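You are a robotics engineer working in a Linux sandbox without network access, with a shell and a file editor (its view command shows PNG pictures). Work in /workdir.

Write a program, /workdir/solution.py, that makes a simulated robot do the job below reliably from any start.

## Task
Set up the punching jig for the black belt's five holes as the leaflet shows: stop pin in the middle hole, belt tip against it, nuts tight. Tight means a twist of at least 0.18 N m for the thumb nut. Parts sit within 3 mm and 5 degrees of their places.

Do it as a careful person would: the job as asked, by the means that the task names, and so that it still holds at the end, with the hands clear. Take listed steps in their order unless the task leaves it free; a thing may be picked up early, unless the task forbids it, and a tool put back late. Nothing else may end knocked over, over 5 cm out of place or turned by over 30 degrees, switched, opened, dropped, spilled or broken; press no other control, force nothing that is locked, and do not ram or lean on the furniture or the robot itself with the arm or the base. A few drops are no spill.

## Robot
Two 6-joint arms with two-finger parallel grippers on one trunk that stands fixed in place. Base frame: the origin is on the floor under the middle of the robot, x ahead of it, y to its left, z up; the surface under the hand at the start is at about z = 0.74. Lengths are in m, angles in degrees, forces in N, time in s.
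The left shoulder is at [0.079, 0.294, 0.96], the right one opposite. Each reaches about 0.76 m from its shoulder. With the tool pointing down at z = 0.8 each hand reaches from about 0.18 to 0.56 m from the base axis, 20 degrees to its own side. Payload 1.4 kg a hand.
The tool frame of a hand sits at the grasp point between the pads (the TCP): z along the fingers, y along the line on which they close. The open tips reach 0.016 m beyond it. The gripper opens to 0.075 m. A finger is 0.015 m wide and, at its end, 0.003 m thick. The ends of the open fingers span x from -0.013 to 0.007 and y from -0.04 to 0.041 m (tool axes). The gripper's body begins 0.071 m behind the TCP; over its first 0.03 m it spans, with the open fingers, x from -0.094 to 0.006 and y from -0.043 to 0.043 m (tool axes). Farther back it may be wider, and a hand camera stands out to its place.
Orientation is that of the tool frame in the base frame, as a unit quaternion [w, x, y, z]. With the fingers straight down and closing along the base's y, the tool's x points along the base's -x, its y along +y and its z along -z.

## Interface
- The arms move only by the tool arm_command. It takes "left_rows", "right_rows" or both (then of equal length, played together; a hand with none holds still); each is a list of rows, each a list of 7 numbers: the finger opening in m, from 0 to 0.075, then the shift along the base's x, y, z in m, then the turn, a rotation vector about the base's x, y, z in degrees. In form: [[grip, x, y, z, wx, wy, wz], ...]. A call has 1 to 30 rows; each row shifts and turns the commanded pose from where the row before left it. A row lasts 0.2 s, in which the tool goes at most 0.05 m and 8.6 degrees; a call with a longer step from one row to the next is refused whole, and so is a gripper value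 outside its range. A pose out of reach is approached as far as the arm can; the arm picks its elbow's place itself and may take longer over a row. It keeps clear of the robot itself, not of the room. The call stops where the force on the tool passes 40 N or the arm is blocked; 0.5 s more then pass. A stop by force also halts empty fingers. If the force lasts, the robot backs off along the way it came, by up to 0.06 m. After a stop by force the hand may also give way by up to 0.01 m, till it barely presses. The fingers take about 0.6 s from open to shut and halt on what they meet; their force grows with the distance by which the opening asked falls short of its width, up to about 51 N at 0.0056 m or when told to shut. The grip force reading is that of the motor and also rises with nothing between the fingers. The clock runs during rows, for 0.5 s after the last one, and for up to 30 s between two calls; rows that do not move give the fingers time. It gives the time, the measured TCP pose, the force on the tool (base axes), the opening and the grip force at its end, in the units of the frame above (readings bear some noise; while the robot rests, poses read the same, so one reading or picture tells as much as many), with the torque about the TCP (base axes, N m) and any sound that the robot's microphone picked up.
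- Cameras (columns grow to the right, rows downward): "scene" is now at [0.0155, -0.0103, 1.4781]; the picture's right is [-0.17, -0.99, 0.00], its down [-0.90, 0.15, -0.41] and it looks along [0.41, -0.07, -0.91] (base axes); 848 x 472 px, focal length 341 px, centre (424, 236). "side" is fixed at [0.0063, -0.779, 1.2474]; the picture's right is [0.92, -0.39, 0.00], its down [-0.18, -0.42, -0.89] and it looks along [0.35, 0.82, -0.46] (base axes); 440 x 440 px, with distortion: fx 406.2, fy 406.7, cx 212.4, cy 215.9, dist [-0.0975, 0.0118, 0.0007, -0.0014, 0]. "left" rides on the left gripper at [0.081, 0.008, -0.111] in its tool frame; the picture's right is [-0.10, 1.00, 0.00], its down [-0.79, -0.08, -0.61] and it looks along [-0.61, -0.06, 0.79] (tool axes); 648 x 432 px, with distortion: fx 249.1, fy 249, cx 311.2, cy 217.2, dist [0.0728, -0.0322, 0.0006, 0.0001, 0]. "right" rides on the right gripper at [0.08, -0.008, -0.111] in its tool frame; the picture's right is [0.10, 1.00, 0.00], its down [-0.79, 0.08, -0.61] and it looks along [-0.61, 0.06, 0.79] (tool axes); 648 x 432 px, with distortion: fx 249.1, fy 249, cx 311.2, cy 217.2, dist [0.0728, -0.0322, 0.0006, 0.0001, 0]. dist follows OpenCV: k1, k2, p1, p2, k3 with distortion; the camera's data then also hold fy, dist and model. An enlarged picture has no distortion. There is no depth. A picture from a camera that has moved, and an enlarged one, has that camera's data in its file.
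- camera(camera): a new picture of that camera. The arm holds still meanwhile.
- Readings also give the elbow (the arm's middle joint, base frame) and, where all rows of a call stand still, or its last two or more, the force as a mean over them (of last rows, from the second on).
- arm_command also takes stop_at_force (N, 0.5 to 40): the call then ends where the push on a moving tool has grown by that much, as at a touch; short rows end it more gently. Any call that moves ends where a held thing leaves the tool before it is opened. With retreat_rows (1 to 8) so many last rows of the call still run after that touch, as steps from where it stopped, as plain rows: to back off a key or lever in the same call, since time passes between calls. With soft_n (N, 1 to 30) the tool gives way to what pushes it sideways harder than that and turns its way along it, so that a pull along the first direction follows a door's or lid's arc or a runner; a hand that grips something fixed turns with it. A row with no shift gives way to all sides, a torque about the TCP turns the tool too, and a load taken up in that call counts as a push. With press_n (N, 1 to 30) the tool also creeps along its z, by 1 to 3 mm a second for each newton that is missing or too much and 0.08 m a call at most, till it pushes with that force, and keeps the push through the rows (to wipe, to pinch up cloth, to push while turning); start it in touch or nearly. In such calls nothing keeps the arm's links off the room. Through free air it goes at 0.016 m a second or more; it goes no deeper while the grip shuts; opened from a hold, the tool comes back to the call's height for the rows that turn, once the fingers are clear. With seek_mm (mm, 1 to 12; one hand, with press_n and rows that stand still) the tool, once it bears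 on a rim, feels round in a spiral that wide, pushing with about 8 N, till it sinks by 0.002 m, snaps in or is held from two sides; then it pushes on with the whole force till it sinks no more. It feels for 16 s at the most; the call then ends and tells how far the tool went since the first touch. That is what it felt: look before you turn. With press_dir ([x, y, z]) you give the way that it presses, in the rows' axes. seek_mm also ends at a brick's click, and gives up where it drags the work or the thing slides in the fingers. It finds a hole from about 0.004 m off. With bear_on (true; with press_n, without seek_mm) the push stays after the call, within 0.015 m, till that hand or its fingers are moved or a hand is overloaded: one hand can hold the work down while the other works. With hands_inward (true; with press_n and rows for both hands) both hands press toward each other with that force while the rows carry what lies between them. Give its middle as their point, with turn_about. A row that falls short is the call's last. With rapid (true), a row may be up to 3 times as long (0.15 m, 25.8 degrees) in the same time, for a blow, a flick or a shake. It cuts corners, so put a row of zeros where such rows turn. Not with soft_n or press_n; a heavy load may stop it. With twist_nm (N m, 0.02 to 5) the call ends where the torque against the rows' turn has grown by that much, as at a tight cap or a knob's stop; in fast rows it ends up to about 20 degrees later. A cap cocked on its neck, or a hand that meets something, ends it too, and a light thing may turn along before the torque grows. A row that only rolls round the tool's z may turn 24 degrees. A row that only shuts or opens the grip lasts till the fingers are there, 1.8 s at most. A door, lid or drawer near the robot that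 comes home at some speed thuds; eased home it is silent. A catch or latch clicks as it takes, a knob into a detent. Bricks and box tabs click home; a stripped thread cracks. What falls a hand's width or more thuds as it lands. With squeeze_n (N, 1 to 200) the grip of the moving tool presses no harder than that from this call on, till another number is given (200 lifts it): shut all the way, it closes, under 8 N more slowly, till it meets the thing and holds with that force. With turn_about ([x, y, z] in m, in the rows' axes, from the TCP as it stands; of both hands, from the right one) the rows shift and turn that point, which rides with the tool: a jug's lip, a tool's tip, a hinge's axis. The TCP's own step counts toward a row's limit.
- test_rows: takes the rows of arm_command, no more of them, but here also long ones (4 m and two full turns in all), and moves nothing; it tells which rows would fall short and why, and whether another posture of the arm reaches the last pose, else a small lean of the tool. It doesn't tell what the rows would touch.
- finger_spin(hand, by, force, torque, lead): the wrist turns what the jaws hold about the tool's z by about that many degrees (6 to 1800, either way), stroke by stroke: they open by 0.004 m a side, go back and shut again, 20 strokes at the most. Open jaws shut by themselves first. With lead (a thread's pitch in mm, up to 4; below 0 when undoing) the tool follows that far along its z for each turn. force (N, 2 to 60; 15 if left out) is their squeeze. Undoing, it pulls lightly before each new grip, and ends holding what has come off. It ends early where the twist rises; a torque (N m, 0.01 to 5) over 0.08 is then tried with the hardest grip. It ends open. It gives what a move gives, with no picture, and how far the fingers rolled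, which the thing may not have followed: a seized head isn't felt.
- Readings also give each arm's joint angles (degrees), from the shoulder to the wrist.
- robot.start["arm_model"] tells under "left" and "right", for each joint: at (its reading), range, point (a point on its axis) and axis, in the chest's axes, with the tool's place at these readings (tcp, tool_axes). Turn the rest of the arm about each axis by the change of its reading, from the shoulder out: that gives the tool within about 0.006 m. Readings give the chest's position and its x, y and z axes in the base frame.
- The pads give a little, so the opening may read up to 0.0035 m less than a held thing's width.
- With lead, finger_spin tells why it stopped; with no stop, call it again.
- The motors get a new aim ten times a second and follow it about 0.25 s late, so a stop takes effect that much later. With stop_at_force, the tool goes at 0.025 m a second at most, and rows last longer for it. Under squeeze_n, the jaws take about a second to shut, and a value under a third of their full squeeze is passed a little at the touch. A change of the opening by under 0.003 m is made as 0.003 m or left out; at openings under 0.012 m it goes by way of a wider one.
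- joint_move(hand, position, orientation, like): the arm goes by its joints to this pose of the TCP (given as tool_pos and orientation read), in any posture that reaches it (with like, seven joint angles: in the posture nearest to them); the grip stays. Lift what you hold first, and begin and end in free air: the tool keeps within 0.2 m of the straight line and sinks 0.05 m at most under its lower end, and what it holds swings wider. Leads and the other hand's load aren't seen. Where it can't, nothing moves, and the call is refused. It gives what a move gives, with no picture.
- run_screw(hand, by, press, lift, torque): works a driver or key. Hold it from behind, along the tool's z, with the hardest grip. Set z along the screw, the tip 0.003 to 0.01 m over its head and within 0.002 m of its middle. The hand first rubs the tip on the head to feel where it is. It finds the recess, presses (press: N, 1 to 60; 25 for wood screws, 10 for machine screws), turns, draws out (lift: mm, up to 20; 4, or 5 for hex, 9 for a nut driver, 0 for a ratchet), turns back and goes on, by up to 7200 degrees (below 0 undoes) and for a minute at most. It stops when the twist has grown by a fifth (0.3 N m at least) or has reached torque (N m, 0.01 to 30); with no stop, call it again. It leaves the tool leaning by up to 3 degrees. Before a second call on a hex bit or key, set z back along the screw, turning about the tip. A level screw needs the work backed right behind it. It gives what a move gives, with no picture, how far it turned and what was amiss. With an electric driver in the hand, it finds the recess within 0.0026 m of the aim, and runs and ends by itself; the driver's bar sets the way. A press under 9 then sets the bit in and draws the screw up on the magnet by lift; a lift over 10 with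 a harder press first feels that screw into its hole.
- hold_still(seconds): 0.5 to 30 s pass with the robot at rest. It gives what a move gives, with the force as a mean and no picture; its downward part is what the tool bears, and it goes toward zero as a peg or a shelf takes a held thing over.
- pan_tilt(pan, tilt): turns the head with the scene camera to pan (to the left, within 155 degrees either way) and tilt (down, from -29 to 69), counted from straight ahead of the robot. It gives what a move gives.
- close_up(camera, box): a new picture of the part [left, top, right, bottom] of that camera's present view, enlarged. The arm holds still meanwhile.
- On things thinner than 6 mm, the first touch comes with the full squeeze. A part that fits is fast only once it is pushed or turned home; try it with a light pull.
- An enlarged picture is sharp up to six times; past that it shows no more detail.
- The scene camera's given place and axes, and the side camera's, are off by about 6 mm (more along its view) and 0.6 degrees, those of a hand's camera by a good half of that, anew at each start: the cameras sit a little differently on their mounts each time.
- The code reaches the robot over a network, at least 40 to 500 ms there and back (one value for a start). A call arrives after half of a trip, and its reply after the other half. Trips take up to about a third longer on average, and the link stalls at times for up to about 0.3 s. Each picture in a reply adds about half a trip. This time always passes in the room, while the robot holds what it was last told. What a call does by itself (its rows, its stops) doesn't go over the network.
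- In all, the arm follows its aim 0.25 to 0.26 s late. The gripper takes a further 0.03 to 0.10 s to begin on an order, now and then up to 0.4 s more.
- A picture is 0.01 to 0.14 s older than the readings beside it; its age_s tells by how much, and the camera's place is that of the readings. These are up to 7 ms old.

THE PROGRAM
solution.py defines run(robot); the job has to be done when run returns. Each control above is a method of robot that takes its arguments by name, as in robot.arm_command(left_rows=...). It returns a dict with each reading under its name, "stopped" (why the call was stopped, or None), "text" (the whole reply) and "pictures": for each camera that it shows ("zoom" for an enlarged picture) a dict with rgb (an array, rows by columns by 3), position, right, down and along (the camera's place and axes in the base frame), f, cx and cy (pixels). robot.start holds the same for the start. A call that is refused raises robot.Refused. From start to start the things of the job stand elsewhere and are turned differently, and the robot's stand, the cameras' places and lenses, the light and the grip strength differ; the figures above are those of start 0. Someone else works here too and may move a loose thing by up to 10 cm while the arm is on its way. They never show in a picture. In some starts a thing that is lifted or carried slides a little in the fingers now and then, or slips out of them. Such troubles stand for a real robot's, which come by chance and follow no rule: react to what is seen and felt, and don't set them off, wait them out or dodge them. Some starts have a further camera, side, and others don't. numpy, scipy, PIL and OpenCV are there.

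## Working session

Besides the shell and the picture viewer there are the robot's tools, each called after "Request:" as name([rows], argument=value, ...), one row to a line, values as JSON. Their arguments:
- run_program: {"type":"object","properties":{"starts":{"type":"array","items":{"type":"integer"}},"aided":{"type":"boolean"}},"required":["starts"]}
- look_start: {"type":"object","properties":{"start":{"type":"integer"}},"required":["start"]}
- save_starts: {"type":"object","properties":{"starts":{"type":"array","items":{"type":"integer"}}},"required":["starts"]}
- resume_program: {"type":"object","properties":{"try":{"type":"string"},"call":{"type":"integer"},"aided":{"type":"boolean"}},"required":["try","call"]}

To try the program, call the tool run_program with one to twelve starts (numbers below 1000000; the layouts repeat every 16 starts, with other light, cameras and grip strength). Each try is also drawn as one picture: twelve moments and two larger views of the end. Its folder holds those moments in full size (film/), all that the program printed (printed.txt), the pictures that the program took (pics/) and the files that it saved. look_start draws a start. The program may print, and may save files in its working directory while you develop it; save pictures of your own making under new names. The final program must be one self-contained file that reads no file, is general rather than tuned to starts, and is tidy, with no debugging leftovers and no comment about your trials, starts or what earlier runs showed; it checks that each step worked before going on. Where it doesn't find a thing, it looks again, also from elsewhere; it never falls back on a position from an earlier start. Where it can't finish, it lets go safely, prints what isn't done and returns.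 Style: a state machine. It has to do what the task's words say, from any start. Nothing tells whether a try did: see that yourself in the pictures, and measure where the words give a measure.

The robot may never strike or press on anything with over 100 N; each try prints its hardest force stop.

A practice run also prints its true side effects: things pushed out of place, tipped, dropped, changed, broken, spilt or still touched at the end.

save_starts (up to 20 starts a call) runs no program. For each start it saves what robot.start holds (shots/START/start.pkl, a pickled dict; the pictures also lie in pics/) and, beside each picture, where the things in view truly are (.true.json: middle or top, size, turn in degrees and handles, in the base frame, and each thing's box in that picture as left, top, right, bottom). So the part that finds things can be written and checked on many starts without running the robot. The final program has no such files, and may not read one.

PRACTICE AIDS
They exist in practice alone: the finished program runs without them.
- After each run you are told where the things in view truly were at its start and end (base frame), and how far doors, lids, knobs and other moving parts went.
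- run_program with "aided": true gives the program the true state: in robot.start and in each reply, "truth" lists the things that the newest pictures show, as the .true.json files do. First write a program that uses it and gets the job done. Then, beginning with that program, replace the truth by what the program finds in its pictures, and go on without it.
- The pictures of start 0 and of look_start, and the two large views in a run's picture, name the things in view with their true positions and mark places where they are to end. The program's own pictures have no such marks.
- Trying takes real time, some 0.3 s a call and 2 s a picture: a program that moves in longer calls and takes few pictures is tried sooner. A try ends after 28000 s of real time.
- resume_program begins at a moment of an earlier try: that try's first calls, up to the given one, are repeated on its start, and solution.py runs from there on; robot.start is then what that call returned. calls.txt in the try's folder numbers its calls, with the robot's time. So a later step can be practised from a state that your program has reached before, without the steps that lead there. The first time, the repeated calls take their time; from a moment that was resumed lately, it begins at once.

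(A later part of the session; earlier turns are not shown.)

```bash
cd /workdir; for r in 132 148; do echo == $r; grep -m2 -B26 "TROUBLE the fingers" runs/028_start$r/debug.txt | grep -v "S nut\|S bar" | cut -c1-170 | tail -46; done
```

```text
== 132
551 == plan thumb nut t=838
551 == scout thumb nut t=838
553   settle 1 calls, left [ 1.12  0.55 -0.2  -0.2   0.11  0.09]
555   fit 209 H nut q0.77 172 [-0.29  1.48 -1.1  -0.22  0.03 -0.01]
555   guesses thumb nut ['0.79@0.178,-0.150', '0.77@0.179,-0.151', '0.77@0.181,-0.154'] -> [ 0.18 -0.15  0.75]
555 == plan thumb nut t=850
557    plan right tilt -35 pinch [0. 0. 3.] open 0.04 final True [ 31.  44. 118.  49.  17. -26.] [ 57.  34. 115.  28. -35.  93.]
557 == approach thumb nut t=850
559   settle 1 calls, left [ 1.12  0.25 -1.58  0.24 -0.28 -0.39]
560   fit 210 H nut q0.75 243 [ 1.74  4.15 -0.6  -0.01  0.01  0.  ]
565   settle 4 calls, left [-0.49  0.07  0.16 -0.11  0.   -0.17]
566   fit 211 H nut q0.51 251 [ 0.43  0.41  0.85  0.05 -0.03 -0.  ]
566   settle 0 calls, left [-0.06  0.48  1.   -0.11  0.   -0.17]
566 == grasp thumb nut t=866
567     step [-0.02  0.19 -5.  ] short [-0.13 -0.52 -3.08] F [-2.7 -1.9  4.8] T [-0.03  0.04 -0.01]
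568     step [0.   0.   2.08] short [-0.4   0.51  1.68] F [-0.3 -0.1  2.7] T [0.   0.03 0.02]
568   lower -> 14.6 off [ 0.57 -0.27 15.01]
568    TROUBLE the fingers can't get down to the thumb nut
--
588   guesses thumb nut ['0.57@0.293,-0.639', '0.57@0.413,-0.561', '0.56@0.412,-0.558', '0.56@0.291,-0.640', '0.56@0.291,-0.637'] -> None
588 == plan thumb nut t=882
588 == scout thumb nut t=882
590   settle 1 calls, left [-1.07 -0.86  0.74 -0.33 -0.12  0.09]
592   fit 227 H nut q0.80 192 [ 0.02 -0.14 -0.21 -0.22  0.03  0.  ]
592   guesses thumb nut ['0.83@0.179,-0.147', '0.73@0.181,-0.150', '0.71@0.179,-0.147'] -> [ 0.18 -0.15  0.75]
592 == plan thumb nut t=896
593    plan right tilt -35 pinch [0. 0. 3.] open 0.04 final True [ 37.  47. 113.  53.  12. -18.] [ 57.  34. 115.  28. -35.  93.]
593 == plan thumb nut t=896
594    plan right tilt -35 pinch [0. 0. 3.] open 0.04 final True [ 25.  41. 125.  42.  22. -35.] [ 57.  34. 115.  28. -35.  93.]
594 == plan thumb nut t=896
595    plan right tilt -35 pinch [0. 0. 3.] open 0.04 final True [ 43.  48. 109.  57.   7. -11.] [ 57.  34. 115.  28. -35.  93.]
595 == plan thumb nut t=896
596    plan right tilt -35 pinch [0. 0. 3.] open 0.04 final True [ 20.  38. 133.  34.  26. -44.] [ 57.  34. 115.  28. -35.  93.]
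596 == plan thumb nut t=896
598    plan right tilt -35 pinch [0. 0. 3.] open 0.04 final True [ 31.  44. 118.  49.  17. -26.] [ 57.  34. 115.  28. -35.  93.]
598 == approach thumb nut t=896
600   settle 1 calls, left [ 0.01  0.85 -1.3   0.38 -0.03 -0.29]
601   fit 228 H nut q0.75 245 [ 0.72  3.56 -0.61 -0.    0.01  0.  ]
604   settle 2 calls, left [ 0.16  0.59  0.23 -0.12  0.11  0.2 ]
605   fit 229 H nut q0.59 259 [ 0.49  1.01 -0.46 -0.07 -0.02  0.  ]
606   settle 1 calls, left [ 0.09 -0.41  0.6  -0.05 -0.25  0.05]
606 == grasp thumb nut t=926
607     step [ 0.04 -0.16 -5.  ] short [ 0.33 -0.38 -3.69] F [-1.7 -1.8  4.8] T [-0.06  0.06  0.  ]
608     step [0.   0.   2.69] short [-0.2   0.1   2.08] F [ 0.  -0.8  2.7] T [-0.05  0.05 -0.01]
608   lower -> 15.6 off [-0.19  0.52 16.24]
608    TROUBLE the fingers can't get down to the thumb nut
== 148
476 == plan thumb nut t=836
476 == scout thumb nut t=836
478   settle 1 calls, left [-0.43  0.06 -1.5  -0.22  0.04 -0.06]
480   fit 184 H nut q0.74 174 [-0.4   1.48 -1.17 -0.18 -0.05 -0.01]
480   guesses thumb nut ['0.82@0.179,-0.160', '0.81@0.181,-0.165', '0.80@0.180,-0.162'] -> [ 0.18 -0.16  0.75]
480 == plan thumb nut t=850
482    plan right tilt -35 pinch [0. 0. 3.] open 0.04 final True [ 29.  44. 120.  48.  16. -24.] [ 56.  33. 118.  26. -35.  95.]
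482 == approach thumb nut t=850
484   settle 1 calls, left [ 0.59  0.17 -1.47  0.18 -0.17 -0.19]
485   fit 185 H nut q0.62 242 [ 1.46  3.79  0.3  -0.02 -0.   -0.  ]
487   settle 1 calls, left [ 0.28  0.22  0.66 -0.07 -0.02 -0.02]
488   fit 186 H nut q0.48 262 [ 0.68  0.42  0.79  0.02 -0.01 -0.  ]
490   settle 2 calls, left [-0.11 -0.15  0.65 -0.17 -0.03  0.02]
490 == grasp thumb nut t=866
491     step [-0.04 -0.06 -5.  ] short [ 0.31  0.12 -2.42] F [-1.6 -0.7  3.4] T [-0.02  0.01  0.01]
492     step [0.   0.   1.42] short [-0.1   0.    1.13] F [-1.9 -0.5  2.3] T [ 0.    0.01 -0.02]
492   lower -> 14.3 off [-0.15 -0.03 14.61]
492    TROUBLE the fingers can't get down to the thumb nut
--
509   guesses thumb nut ['0.59@0.295,-0.651', '0.57@0.293,-0.649', '0.56@0.295,-0.653', '0.55@0.293,-0.647', '0.55@0.294,-0.651'] -> None
509 == plan thumb nut t=882
509 == scout thumb nut t=882
511   settle 1 calls, left [-0.66 -0.05 -0.    0.15 -0.07  0.02]
513   fit 202 H nut q0.75 194 [-0.24  0.04 -0.82 -0.23 -0.01  0.  ]
513   guesses thumb nut ['0.83@0.179,-0.158', '0.74@0.181,-0.162', '0.72@0.179,-0.159'] -> [ 0.18 -0.16  0.75]
513 == plan thumb nut t=896
514    plan right tilt -35 pinch [0. 0. 3.] open 0.04 final True [ 35.  46. 115.  53.  11. -17.] [ 56.  33. 118.  26. -35.  95.]
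514 == plan thumb nut t=896
515    plan right tilt -35 pinch [0. 0. 3.] open 0.04 final True [ 23.  41. 126.  42.  21. -33.] [ 56.  33. 118.  26. -35.  95.]
515 == plan thumb nut t=896
516    plan right tilt -35 pinch [0. 0. 3.] open 0.04 final True [ 42.  47. 111.  56.   7.  -9.] [ 56.  33. 118.  26. -35.  95.]
516 == plan thumb nut t=896
517    plan right tilt -35 pinch [0. 0. 3.] open 0.04 final True [ 17.  38. 133.  35.  25. -41.] [ 56.  33. 118.  26. -35.  95.]
517 == plan thumb nut t=896
519    plan right tilt -35 pinch [0. 0. 3.] open 0.04 final True [ 29.  44. 119.  48.  16. -24.] [ 56.  33. 118.  26. -35.  95.]
519 == approach thumb nut t=896
521   settle 1 calls, left [ 0.78  0.92 -2.09  0.31  0.15  0.26]
522   fit 203 H nut q0.63 242 [ 0.68  3.21  0.3  -0.01 -0.01 -0.  ]
525   settle 2 calls, left [ 0.15  0.18  0.16 -0.07  0.08 -0.01]
526   fit 204 H nut q0.49 261 [ 0.49  0.97 -0.01 -0.06  0.01 -0.  ]
529   settle 3 calls, left [ 0.36  0.04 -0.01  0.22 -0.27  0.14]
529 == grasp thumb nut t=931
530     step [ 0.14  0.02 -5.  ] short [-0.79 -0.3  -2.63] F [-2.  -1.7  4.4] T [-0.03  0.04  0.  ]
531     step [0.   0.   1.63] short [ 0.31 -0.2   1.14] F [-0.4  0.4  2.4] T [-0.02 -0.01  0.01]
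531   lower -> 15.2 off [ 0.26  0.47 15.67]
531    TROUBLE the fingers can't get down to the thumb nut
```

```bash
cd /workdir && ls runs | tail -25 && wc -l src/*.py
```

```text
022_start104
023_start104
024_start104
025_start104
026_start104
027_start113
027_start116
027_start118
027_start119
027_start120
027_start122
027_start123
027_start125
027_start126
027_start127
028_start128
028_start130
028_start131
028_start132
028_start133
028_start137
028_start138
028_start140
028_start142
028_start148
  232 src/a_geom.py
  157 src/b_parts.py
  324 src/c_vision.py
   75 src/d_kin.py
  262 src/e_arm.py
  242 src/f_bench.py
  193 src/g_plan.py
  424 src/h_job.py
 1909 total
```

```bash
cd /workdir && cat src/d_kin.py src/e_arm.py
```

```text
# ---------------------------------------------------------------- the arms' geometry

SHOULDER_Z = 0.96
SHOULDER_OUT = 0.02
UPPER_ARM = 0.264
FOREARM = np.array([0.245, 0.0, 0.06])
WRIST_DROP = 0.074
WRIST_TO_TCP = np.array([-0.044, 0.0, -0.1663])
DOWN = np.diag([-1.0, 1.0, -1.0, 1.0])
# swing, shoulder, elbow, wrist pitch, wrist lean, roll
JOINT_LOW = np.array([-110.0, -40.0, 20.0, -86.0, -86.0, -117.0])
JOINT_HIGH = np.array([110.0, 116.0, 160.0, 87.0, 86.0, 117.0])
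JOINT_AXES = (2, 1, 1, 1, 0, 2)


def arm_base(side):
    return np.array([0.06, 0.3 if side == "left" else -0.3, SHOULDER_Z])


def arm_frames(side, q):
    """The frame after each joint, and the tool's."""
    links = (arm_base(side), (SHOULDER_OUT, 0, 0), (0, 0, UPPER_ARM), FOREARM, (0, 0, -WRIST_DROP), (0, 0, 0))
    frames, T = [], np.eye(4)
    for link, axis, angle in zip(links, JOINT_AXES, q - np.array([0, 0, 90, 90, 0, 0])):
        T = T @ pose(link, rotation(np.eye(3)[axis] * angle * DEG))
        frames.append(T)
    return frames + [T @ pose(WRIST_TO_TCP) @ DOWN]


def joints_for(side, T):
    """The joint angles for a tool pose; beyond reach, the elbow's angle lies under its range."""
    rot = T[:3, :3] @ DOWN[:3, :3]
    wrist = T[:3, 3] - rot @ WRIST_TO_TCP - arm_base(side)
    swing = np.arctan2(wrist[1], wrist[0])
    rot = rotation((0, 0, -swing)) @ rot
    pitch = np.arctan2(rot[0, 2], rot[2, 2])
    lean, roll = -np.arcsin(np.clip(rot[1, 2], -1, 1)), np.arctan2(rot[1, 0], rot[1, 1])
    out = np.hypot(wrist[0], wrist[1]) - SHOULDER_OUT + WRIST_DROP * np.sin(pitch)
    up = wrist[2] + WRIST_DROP * np.cos(pitch)
    fore = norm(FOREARM)
    cosine = (out ** 2 + up ** 2 - UPPER_ARM ** 2 - fore ** 2) / (2 * UPPER_ARM * fore)
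    bend = np.arccos(np.clip(cosine, -1, 1))
    shoulder = np.arctan2(out, up) - np.arctan2(fore * np.sin(bend), UPPER_ARM + fore * np.cos(bend))
    elbow = bend + np.arctan2(FOREARM[2], FOREARM[0]) - 2 * max(cosine - 1, 0)
    return np.array([swing, shoulder, elbow, np.pi + pitch - shoulder - elbow, lean, roll]) / DEG


def joint_margin(q):
    """Degrees that the nearest joint keeps from the end of its range; at a nearly straight elbow they count less."""
    return min((q - JOINT_LOW).min(), (JOINT_HIGH - q).min(), (q[2] - JOINT_LOW[2]) ** 2 / 50)


def sweep(side, A, B, count):
    """Tool poses from A to B round the arm's base, with the wrist turning within its range."""
    def coordinates(T):
        q, p = joints_for(side, T), T[:3, 3] - arm_base(side)
        return np.array([np.arctan2(p[1], p[0]) / DEG, np.hypot(p[0], p[1]), T[2, 3],
                         q[0], q[1] + q[2] + q[3] - 180, q[4], q[5]])

    poses = []
    for bearing, out, z, swing, pitch, lean, roll in np.linspace(coordinates(A), coordinates(B), count + 1)[1:]:
        p = arm_base(side) + out * np.array([np.cos(bearing * DEG), np.sin(bearing * DEG), 0])
        poses.append(shift(p[0], p[1], z) @ turn("z", swing) @ turn("y", pitch) @ turn("x", lean)
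                     @ turn("z", roll) @ DOWN)
    return poses


def levers(side, q):
    """The lever in m by which the hand's weight turns each joint."""
    frames = arm_frames(side, q)
    weight = apply(frames[-1], (-0.044, 0, -0.11))
    arms = [(weight - T[:3, 3], T[:3, axis]) for T, axis in zip(frames, JOINT_AXES)]
    return np.array([r[0] * a[1] - r[1] * a[0] for r, a in arms])


# ---------------------------------------------------------------- the robot

class Trouble(Exception):
    """A step did not go as planned."""


class Link:
    """Passes calls on to the robot and keeps its newest readings."""

    def __init__(self, robot):
        self.robot, self.readings = robot, robot.start

    def call(self, control, **arguments):
        try:
            reply = getattr(self.robot, control)(**arguments)
        except self.robot.Refused as refusal:
            raise Trouble(f"{control} was refused: {refusal}")
        if "left_tool_pos" in reply:
            self.readings = reply
        return reply

    def close_up(self, camera, whole, points, most=6.0):
        """An enlarged picture that holds the points; whole is the camera's full view."""
        uv = np.clip(whole.project(points), 0, whole.size)
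        low, high = uv.min(0) - 6, uv.max(0) + 6
        size = whole.size * np.clip(((high - low) / whole.size).max(), 1 / most, 0.98)
        corner = np.clip((low + high - size) / 2, 0, whole.size - size)
        area = [int(v) for v in (*corner, *(corner + size))]
        return self.call("close_up", camera=camera, box=area)["pictures"]["zoom"]


# What makes the true hand and its camera differ from the readings: the joints' zeros, their sag for
# each metre of lever, the camera's seat, the arm's stand, and play that changes as the arm moves.
ZEROS, SAG, SEAT, STAND, PLAY = (slice(6 * k, 6 * k + 6) for k in range(5))
STEP_UNITS = np.repeat([MM, DEG], 3)
ERROR_MEAN = np.r_[np.zeros(6), 0, 0.8, 1.5, 4, 10, 0, np.zeros(18)]
ERROR_SPREAD = np.r_[1, 1, 1, 2.5, 2.5, 3, 0, 1, 2, 3, 4, 0, 3, 3, 5.5, 0.2, 0.2, 0.2,
                     10, 10, 2.5, 0.05, 0.05, 0.5, 0.7, 0.7, 0.6, 0.13, 0.13, 0.15]
BENCH_MIDDLE = shift(0.45, 0, TABLE)
ROW_LENGTH, ROW_TURN, ROWS_PER_CALL = 0.03, 7.0, 30


def camera_seat(side):
    s = 1 if side == "left" else -1
    axes = np.array([[-0.1 * s, 1, 0], [-0.79, -0.078 * s, -0.612], [-0.61, -0.061 * s, 0.79]]).T
    return pose((0.0805, 0.008 * s, -0.111), Rotation.from_matrix(axes).as_matrix()) @ turn("y", -0.13)


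def row_between(A, B):
    return np.r_[B[:3, 3] - A[:3, 3], rotation_vector(B[:3, :3] @ A[:3, :3].T) / DEG]


class Arm:
    """One arm, moved in true poses; a Kalman filter learns its errors from what its camera sees."""

    def __init__(self, link, side):
        self.link, self.side = link, side
        self.error, self.cov = ERROR_MEAN.copy(), np.diag(ERROR_SPREAD ** 2)
        self.whole = View(link.robot.start["pictures"][side])
        self.nominal_seat = camera_seat(side)
        self.grip = FULL_OPENING
        self.failures = []  # tool poses at which a step went wrong

    def read(self, name):
        return np.asarray(self.link.readings[f"{self.side}_{name}"], float)

    @property
    def reading(self):
        return pose(self.read("tool_pos"), Rotation.from_quat(np.roll(self.read("orientation"), -1)).as_matrix())

    @property
    def opening(self):
        return float(self.read("grip_width"))

    @property
    def tool(self):
        return self.tool_by(self.error)

    @property
    def body(self):
        return hand_solids(self.opening), self.tool

    @property
    def camera(self):
        return self.tool @ self.seat_by(self.error)

    def seat_by(self, error):
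        return self.nominal_seat @ nudge(error[SEAT] * STEP_UNITS)

    def stand_by(self, error):
        return BENCH_MIDDLE @ nudge(error[STAND] * STEP_UNITS) @ inv(BENCH_MIDDLE)

    def pose_at(self, q, error):
        q = q + error[ZEROS] + error[SAG] * levers(self.side, q)
        return self.stand_by(error) @ arm_frames(self.side, q)[-1] @ nudge(error[PLAY] * STEP_UNITS)

    def tool_by(self, error):
        return self.pose_at(joints_for(self.side, self.reading), error)

    def joints_at(self, T):
        """The joint readings at which the tool truly has that pose."""
        error = self.error
        q = joints_for(self.side, inv(self.stand_by(error)) @ T @ inv(nudge(error[PLAY] * STEP_UNITS)))
        return q - error[ZEROS] - error[SAG] * levers(self.side, q - error[ZEROS])

    def reading_at(self, T):
        q = np.clip(self.joints_at(T), JOINT_LOW, JOINT_HIGH)
        return arm_frames(self.side, q)[-1] @ inv(self.pose_at(q, self.error)) @ T

    def margin(self, T):
        return joint_margin(joints_for(self.side, inv(self.stand_by(self.error)) @ T) - self.error[ZEROS])

    def within_reach(self, T, margin=2):
        """The pose, or the one near it that the joints allow."""
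        if self.margin(T) > margin:
            return T
        q = np.clip(self.joints_at(T), JOINT_LOW + margin + (0, 0, 8, 0, 0, 0), JOINT_HIGH - margin)
        return self.pose_at(q, self.error)

    def allows(self, T):
        """Whether the robot, which keeps at a distance from itself, would let the tool come down to that pose."""
        T = shift(-4 * MM) @ T
        path = sweep(self.side, self.tool, self.within_reach(shift(0.05, 0, 0.18) @ T), 5) + [raised(T, 0.03), T]
        readings = [self.reading] + [self.reading_at(T) for T in path]
        rows = [[0.04, *row_between(A, B).tolist()] for A, B in zip(readings, readings[1:])]
        short = re.search(r"fall short: row ([\d, ]+)", self.link.call("test_rows", **{f"{self.side}_rows": rows})["text"])
        return not short or max(map(int, re.findall(r"\d+", short[1]))) < len(rows) - 1

    # -- seeing

    def look(self, points, most=6.0):
        self.whole.camera = self.camera
        return View(self.link.close_up(self.side, self.whole, points, most), self.whole.camera)

    def learn(self, views, solids, placed, others=()):
        """Fit something whose pose is known; placed(error) is that pose in the camera's frame."""
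        known = placed(self.error)
        H = np.stack([step_of(inv(known) @ placed(self.error + 0.01 * e)) for e in np.eye(len(self.error))], 1) / 0.01
        expected = H @ self.cov @ H.T + spread(0.12, 0.03)
        T = self.camera @ known
        found = fit(views, solids, T, expected, others)
        if found.quality > SEEN:
            gain = self.cov @ H.T @ inv(expected)
            self.error = self.error + gain @ step_of(inv(T) @ found.pose)
            self.cov = self.cov - gain @ (expected - found.cov) @ gain.T
            for view in views:
                view.camera = self.camera
        return found.quality > SEEN

    def learn_from(self, views, solids, T, others=()):
        return self.learn(views, solids, lambda error: inv(self.tool_by(error) @ self.seat_by(error)) @ T, others)

    def learn_seat(self):
        """The fingers in the picture tell how the camera sits; the first look at them is a coarse one."""
        most = 1.5 if self.cov[SEAT, SEAT].trace() > 10 else 6
        view = self.look(apply(self.tool, [(0, s * 0.05, z) for s in SIGNS for z in (0.03, -0.025)]), most)
        fingers = finger_solids(self.opening, "finger", FINGER_BLADE)
        return self.learn([view], fingers, lambda error: inv(self.seat_by(error)))

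    def loosen(self, share):
        """Forget that share of what is known of the play."""
        keep = np.ones(len(self.error))
        keep[PLAY] = np.sqrt(1 - share)
        self.error = self.error * keep
        self.cov = self.cov * np.outer(keep, keep) + np.diag((1 - keep ** 2) * ERROR_SPREAD ** 2)

    # -- moving

    def send(self, rows, **options):
        """Run rows of (shift, turn); the reason is returned if the robot stops them."""
        before = self.reading
        rows = [[float(v) for v in (self.grip, *row)] for row in rows]
        stopped = None
        while rows and not stopped:
            stopped = self.link.call("arm_command", **{f"{self.side}_rows": rows[:ROWS_PER_CALL]}, **options)["stopped"]
            rows = rows[ROWS_PER_CALL:]
        distance, angle = gap(before, self.reading)
        self.loosen(1 - np.exp(-0.04 - distance / 0.08 - angle / 25))
        return stopped

    def drive(self, path, length=ROW_LENGTH, **options):
        """Shift the arm's aim as from the path's first pose through the others."""
        rows, readings = [], [self.reading_at(T) for T in path]
        for A, B in zip(readings, readings[1:]):
            distance, angle = gap(A, B)
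            count = int(max(distance / length, angle / ROW_TURN)) + 1
            rows += [row_between(A, B) / count] * count
        return self.send(rows + [np.zeros(6)], **options)

    def move(self, path, length=ROW_LENGTH):
        """Go through free air along the poses."""
        stopped = self.drive([self.tool] + path, length)
        if stopped:
            raise Trouble(f"the {self.side} arm was stopped: {stopped}")

    def glide(self, T, length=ROW_LENGTH):
        A = self.tool
        distance, angle = gap(A, T)
        count = int(max(distance / length, angle / ROW_TURN) * 1.05) + 1
        self.move([blend(A, T, (k + 1) / count) for k in range(count)], length)

    def settle(self, T, within=0.7 * MM, length=ROW_LENGTH):
        """Go straight to the pose and correct by the readings till the tool rests there."""
        for _ in range(4):
            distance, angle = norm((T - self.tool)[:3, 3] * (1, 1, 0.5)), gap(self.tool, T)[1]
            if distance < within and angle < within / MM * 0.7:
                break
            self.glide(T if distance > 2 * MM or angle > 2 else blend(self.tool, T, 0.7), length)

    def step(self, T):
        """Shift the aim as far as the pose is from the tool; how far the tool fell short of that is returned."""
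        self.move([T])
        return (T - self.tool)[:3, 3]

    def lower(self, T, rim=0.0, floor=0.0):
        """Go down toward the pose in short steps till the tool bears on something or is at `floor` over it.

        The tool is steered till it is at `rim` over the pose. Its height over the pose is returned.
        """
        forces, lags = [self.read("ft_force")[2]], [0.0]
        while (height := self.tool[2, 3] - T[2, 3]) > floor + 0.6 * MM:
            clear = min(abs(height - rim + MM) - 2 * MM, height - 2 * MM if floor < 0 else height - floor)
            aim = blend(self.tool, raised(T, height), 0.4 * (height > rim))
            lags.append(lags[-1] - self.step(raised(aim, -np.clip(clear, 1.5 * MM, 5 * MM)))[2])
            forces.append(self.read("ft_force")[2])
            lag, push = lags[-1] - max(min(lags[-8:]), 0), forces[-1] - np.median(forces[:-1])
            if lag > 6.5 * MM or (lag > 2.2 * MM and push > 4):
                height = self.tool[2, 3] - T[2, 3]
                self.step(raised(self.tool, lag - MM))
                break
        return height

    def feel(self, way, most, firm):
        """Whether, within `most` along the way, the tool is held so that it lags `firm` behind its aim."""
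        start, lag = self.tool, 0.0
        while lag < firm and (self.tool - start)[:3, 3] @ way < most:
            lag += self.step(pose(1.5 * MM * way) @ self.tool) @ way
        self.step(pose((1.5 * MM - lag) * way) @ self.tool)
        return lag >= firm

    def seek(self):
        """Feel round for the hole, pressing lightly."""
        self.send([np.zeros(6)] * 2, press_n=6, seek_mm=3, press_dir=[0, 0, -1])

    def set_grip(self, opening, **options):
        self.grip = float(np.clip(opening, 0, FULL_OPENING))
        return self.send([np.zeros(6)] * 2, **options)

    def parking_pose(self):
        s = 1 if self.side == "left" else -1
        return shift(0.14, 0.55 * s, 0.98) @ turn("z", 60 * s) @ DOWN


def swing(side, A, B):
    """The sweep from A to B in steps of one row."""
    for count in itertools.count(1):
        path = sweep(side, A, B, count)
        steps = np.array([gap(a, b) for a, b in zip([A] + path, path)])
        if np.all(steps < (0.95 * ROW_LENGTH, 0.95 * ROW_TURN)):
            return path
```

```bash
cd /workdir && cat src/g_plan.py
```

```text
# ---------------------------------------------------------------- planning

# grip: the tool's pose in the thing's frame. source, target: the thing's pose, turned to suit that grip.
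Transfer = namedtuple("Transfer", "arm grip source opening target final")
Hold = namedtuple("Hold", "arm grip cost")
Option = namedtuple("Option", "worth hold pose opening")
TILTS = (0, -10, 10, -20, 20, -30, 30, -35, 38, -43, 45, -52, 52, 60)
HOVER = 0.04  # from this height over its work the hand is wide open
LETTING_GO = 5 * MM
NUT_OPENING = 36 * MM
RING_STEP = 6


@functools.cache
def grips_for(kind, rough=False):
    """(cost, grip) of the ways to hold a thing. A tilt below zero lowers the fingers' heels.

    Rough grips only serve to shift a thing on the table: they may lean, or take a round thing end over.
    """
    flips = (0,) if len(kind.turns) > 1 else (0, 180)
    tilts, leans = TILTS, (0,)
    if rough:
        tilts, leans = (TILTS + (90, -90, 135, -135), leans) if kind.round else (tilts, (0, -7, 7, -13, 13))
    grips, skin = [], hand_skin(kind.width + 14 * MM)
    for (rank, pinch), flip, tilt, lean in itertools.product(enumerate(kind.pinches), flips, tilts, leans):
        upright_grip = pose(pinch) @ turn("z", flip) @ DOWN @ turn("y", -tilt) @ pose(-PINCH)
        fouls = any(solid.touches(apply(upright_grip, skin), 2 * MM) for solid in kind.solids)
        misses = pinch[2] + kind.width / 2 * np.tan(abs(lean) * DEG) > kind.skin[:, 2].max() + MM
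        if not fouls and not misses:
            cost = 0.12 * rank + 0.02 * min(abs(tilt), abs(abs(tilt) - 90)) + 0.08 * abs(lean)
            grips.append((cost, pose(pinch) @ turn("x", lean) @ pose(-pinch) @ upright_grip))
    return grips


def off_trunk(points, margin=0.014):
    """The shift ahead that takes the points clear of the trunk."""
    near = points[(np.abs(points[:, 1]) < TRUNK_SIDE + margin) & (points[:, 2] < TRUNK_TOP + margin)]
    return shift(np.max(TRUNK_EDGE + margin - near[:, 0], initial=0))


def hovering(T, height):
    """The tool's pose that high over T, with room for the fingers to open."""
    T = raised(T, height)
    return off_trunk(apply(T, OPEN_HAND)) @ T


def from_above(T):
    return T[2, 2] < -0.4 and abs(T[2, 1]) < 0.25


def rate(arm, T, rise, relief, skins):
    """(worth, opening) of working with the tool at T and up to `rise` above it, or None if it can't be."""
    if not from_above(T):
        return None
    margin = arm.margin(T)
    if margin < 3 or (margin := min(margin, arm.margin(raised(T, rise)))) < 3:
        return None
    failures = sum(np.abs((T - other) * (1, 1, 1, 10)).max() < 0.13 for other in arm.failures)
    for rank, (opening, skin) in enumerate(skins if failures < 2 else ()):
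        points = apply(T, skin)
        tips = points[:, 2] < TABLE + 0.03  # these may reach under the trunk
        points[tips, 0] = np.maximum(points[tips, 0], TRUNK_EDGE + 8 * MM)
        if relief.room(points, Relief.TIGHT) > 1.2 * MM:
            if relief.room(apply(hovering(T, HOVER), OPEN_HAND), Relief.ROOMY) < 3 * MM:
                return None
            roomy = relief.room(points, Relief.ROOMY) > 1.2 * MM
            return 0.05 * min(margin, 15) + 0.5 * roomy - 0.3 * rank - 1.5 * failures, opening
    return None


def options_at(kind, T, rise, relief, extras, holds, then_turned=0):
    """For each hold, the best turn of the thing at T for it, or None. It may have to be turned on, clockwise."""
    skins = [(kind.width + extra, hand_skin(kind.width + extra)) for extra in extras]
    onward = range(then_turned * len(kind.turns) // 360 + 1)
    found = []
    for hold in holds:
        ratings = [rate(hold.arm, T @ turned @ hold.grip, rise, relief, skins) for turned in kind.turns]
        options = [Option(min(ratings[k - n][0] for n in onward), hold, T @ turned, ratings[k][1])
                   for k, turned in enumerate(kind.turns) if all(ratings[k - n] for n in onward)]
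        found.append(max(options, key=lambda option: option.worth, default=None))
    return found


def best_pair(picks, places, final):
    """(worth, transfer) of the best hold that serves at both ends, or None."""
    pairs = [(a.worth + b.worth - a.hold.cost, Transfer(a.hold.arm, a.hold.grip, a.pose, a.opening, b.pose, final))
             for a, b in zip(picks, places) if a and b]
    return max(pairs, key=lambda pair: pair[0], default=None)


def free_spots(kind, rest, relief):
    """Poses in which the thing can be laid down between the arms."""
    for x, y, yaw in itertools.product(np.arange(0.26, 0.52, 0.05), np.arange(-0.3, 0.31, 0.05),
                                       range(0, 360 if abs(rest[2, 2]) < 0.5 else 360 // len(kind.turns), 30)):
        T = shift(x, y, TABLE) @ turn("z", yaw) @ rest
        points = apply(T, kind.skin[::3])
        if all(relief.room(points + (a, b, 0), Relief.ROOMY) > -MM for a in (-0.01, 0.01) for b in (-0.01, 0.01)):
            yield T


def plan_transfer(arms, thing, goal, relief):
    """The best way to take the thing to its goal, or else to a spot from which it can be taken there."""
    kind = thing.kind

    def holds(rough):
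        return [Hold(arm, grip, cost) for arm in arms for cost, grip in grips_for(kind, rough)]

    def picks(T, among):
        return options_at(kind, T, HOVER, relief, (14 * MM, 7 * MM), among)

    def places(T, among, entry=0.0, then_turned=0):
        return options_at(kind, T, entry + 0.015, relief, (LETTING_GO,), among, then_turned)

    def shortlist(options, rest):
        def works_at_rest(option):
            tools = (rest @ turned @ option.hold.grip for turned in kind.turns)
            return any(from_above(T) and apply(T, hand_skin(kind.width))[:, 2].min() > 1.2 * MM for T in tools)

        ranked = sorted((option for option in options if option), key=lambda option: option.hold.cost - option.worth)
        return list(itertools.islice(filter(works_at_rest, ranked), 6))

    def relays(starts, ends, rest):
        for spot in free_spots(kind, rest, relief) if starts and ends else ():
            down = best_pair(starts, places(spot, [option.hold for option in starts]), False)
            up = down and best_pair(picks(spot, [option.hold for option in ends]), ends, True)
            if up:
                yield down[0] + up[0] - gap(spot, thing.pose)[0], down[1]

    at_goal = places(goal, holds(False), kind.entry, FIRST_TURN * (kind is NUT))
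    best = best_pair(picks(thing.pose, holds(False)), at_goal, True)
    at_source = [] if best else picks(thing.pose, holds(True))
    for rest in kind.rests:
        best = best or max(relays(shortlist(at_source, rest), shortlist(at_goal, rest), rest),
                           key=lambda pair: pair[0], default=None)


def plan_strokes(arms, nut, relief):
    """The arm and its tool poses, clockwise round the nut, for the longest stroke that is handy."""
    skins = [(NUT_OPENING, hand_skin(NUT_OPENING))]
    best, best_worth = None, -np.inf
    for arm, (cost, grip) in itertools.product(arms, grips_for(NUT)):
        ring = [pose(nut[:3, 3]) @ turn("z", -yaw) @ grip for yaw in range(0, 360, RING_STEP)]
        ratings = [rate(arm, T, 0.03, relief, skins) for T in ring]
        for usable, run in itertools.groupby(zip(ring * 2, ratings * 2), lambda pair: pair[1] is not None):
            run = list(run)
            for first in range(max(len(run) - 25, 1) if usable and len(run) > 5 else 0):
                poses, rated = zip(*run[first:first + 26])
                worth = np.mean([rating[0] for rating in rated]) + 0.08 * len(poses) - cost
                if worth > best_worth:
                    best, best_worth = (arm, list(poses)), worth
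    if best is None:
        raise Trouble("no hand can turn the nut")
    return best


def route(arm, goal, skin, relief):
    """Legs (up, across, down) from the tool's pose to the goal, on which the skin keeps clear."""
    start = arm.tool

    def above(T, level):
        T = raised(T, max(level - T[2, 3], 0))
        return arm.within_reach(shift(max(0.24 - T[0, 3], 0) * (abs(T[1, 3]) < 0.5)) @ T, 4)

    def drawn_in(T):
        out = T[:3, 3] - arm_base(arm.side)
        return arm.within_reach(shift(*out[:2] * min(0.33 / norm(out[:2]) - 1, 0)) @ T, 4)

    best, best_room = None, -np.inf
    for rise, inward in itertools.product(np.arange(0, 0.14, 0.015), (False, True)):
        level = max(start[2, 3], goal[2, 3]) + rise
        stops = [above(start, level), above(goal, level)]
        stops[1:1] = [drawn_in(T) for T in stops] if inward else []
        across = [arm.within_reach(T) for A, B in zip(stops, stops[1:]) for T in swing(arm.side, A, B)]
        dense = [blend(A, B, share) for A, B in zip([stops[0]] + across, across) for share in (0, 0.33, 0.67, 1)]
        room = min(relief.room(apply(T, skin), Relief.ROOMY) for T in dense)
        if room > best_room:
            best, best_room = (stops[0], across), room
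        if room > 0.014:
            break
    if best_room < 0.002:
        raise Trouble(f"the {arm.side} arm has no clear way")
    return best


def travel(arm, goal, skin, relief):
    top, across = route(arm, goal, skin, relief)
    if gap(arm.tool, top)[0] > 2 * MM:
        arm.glide(top, 0.02)
    arm.move(across)
    arm.settle(arm.within_reach(goal), 2 * MM, 0.02)
```

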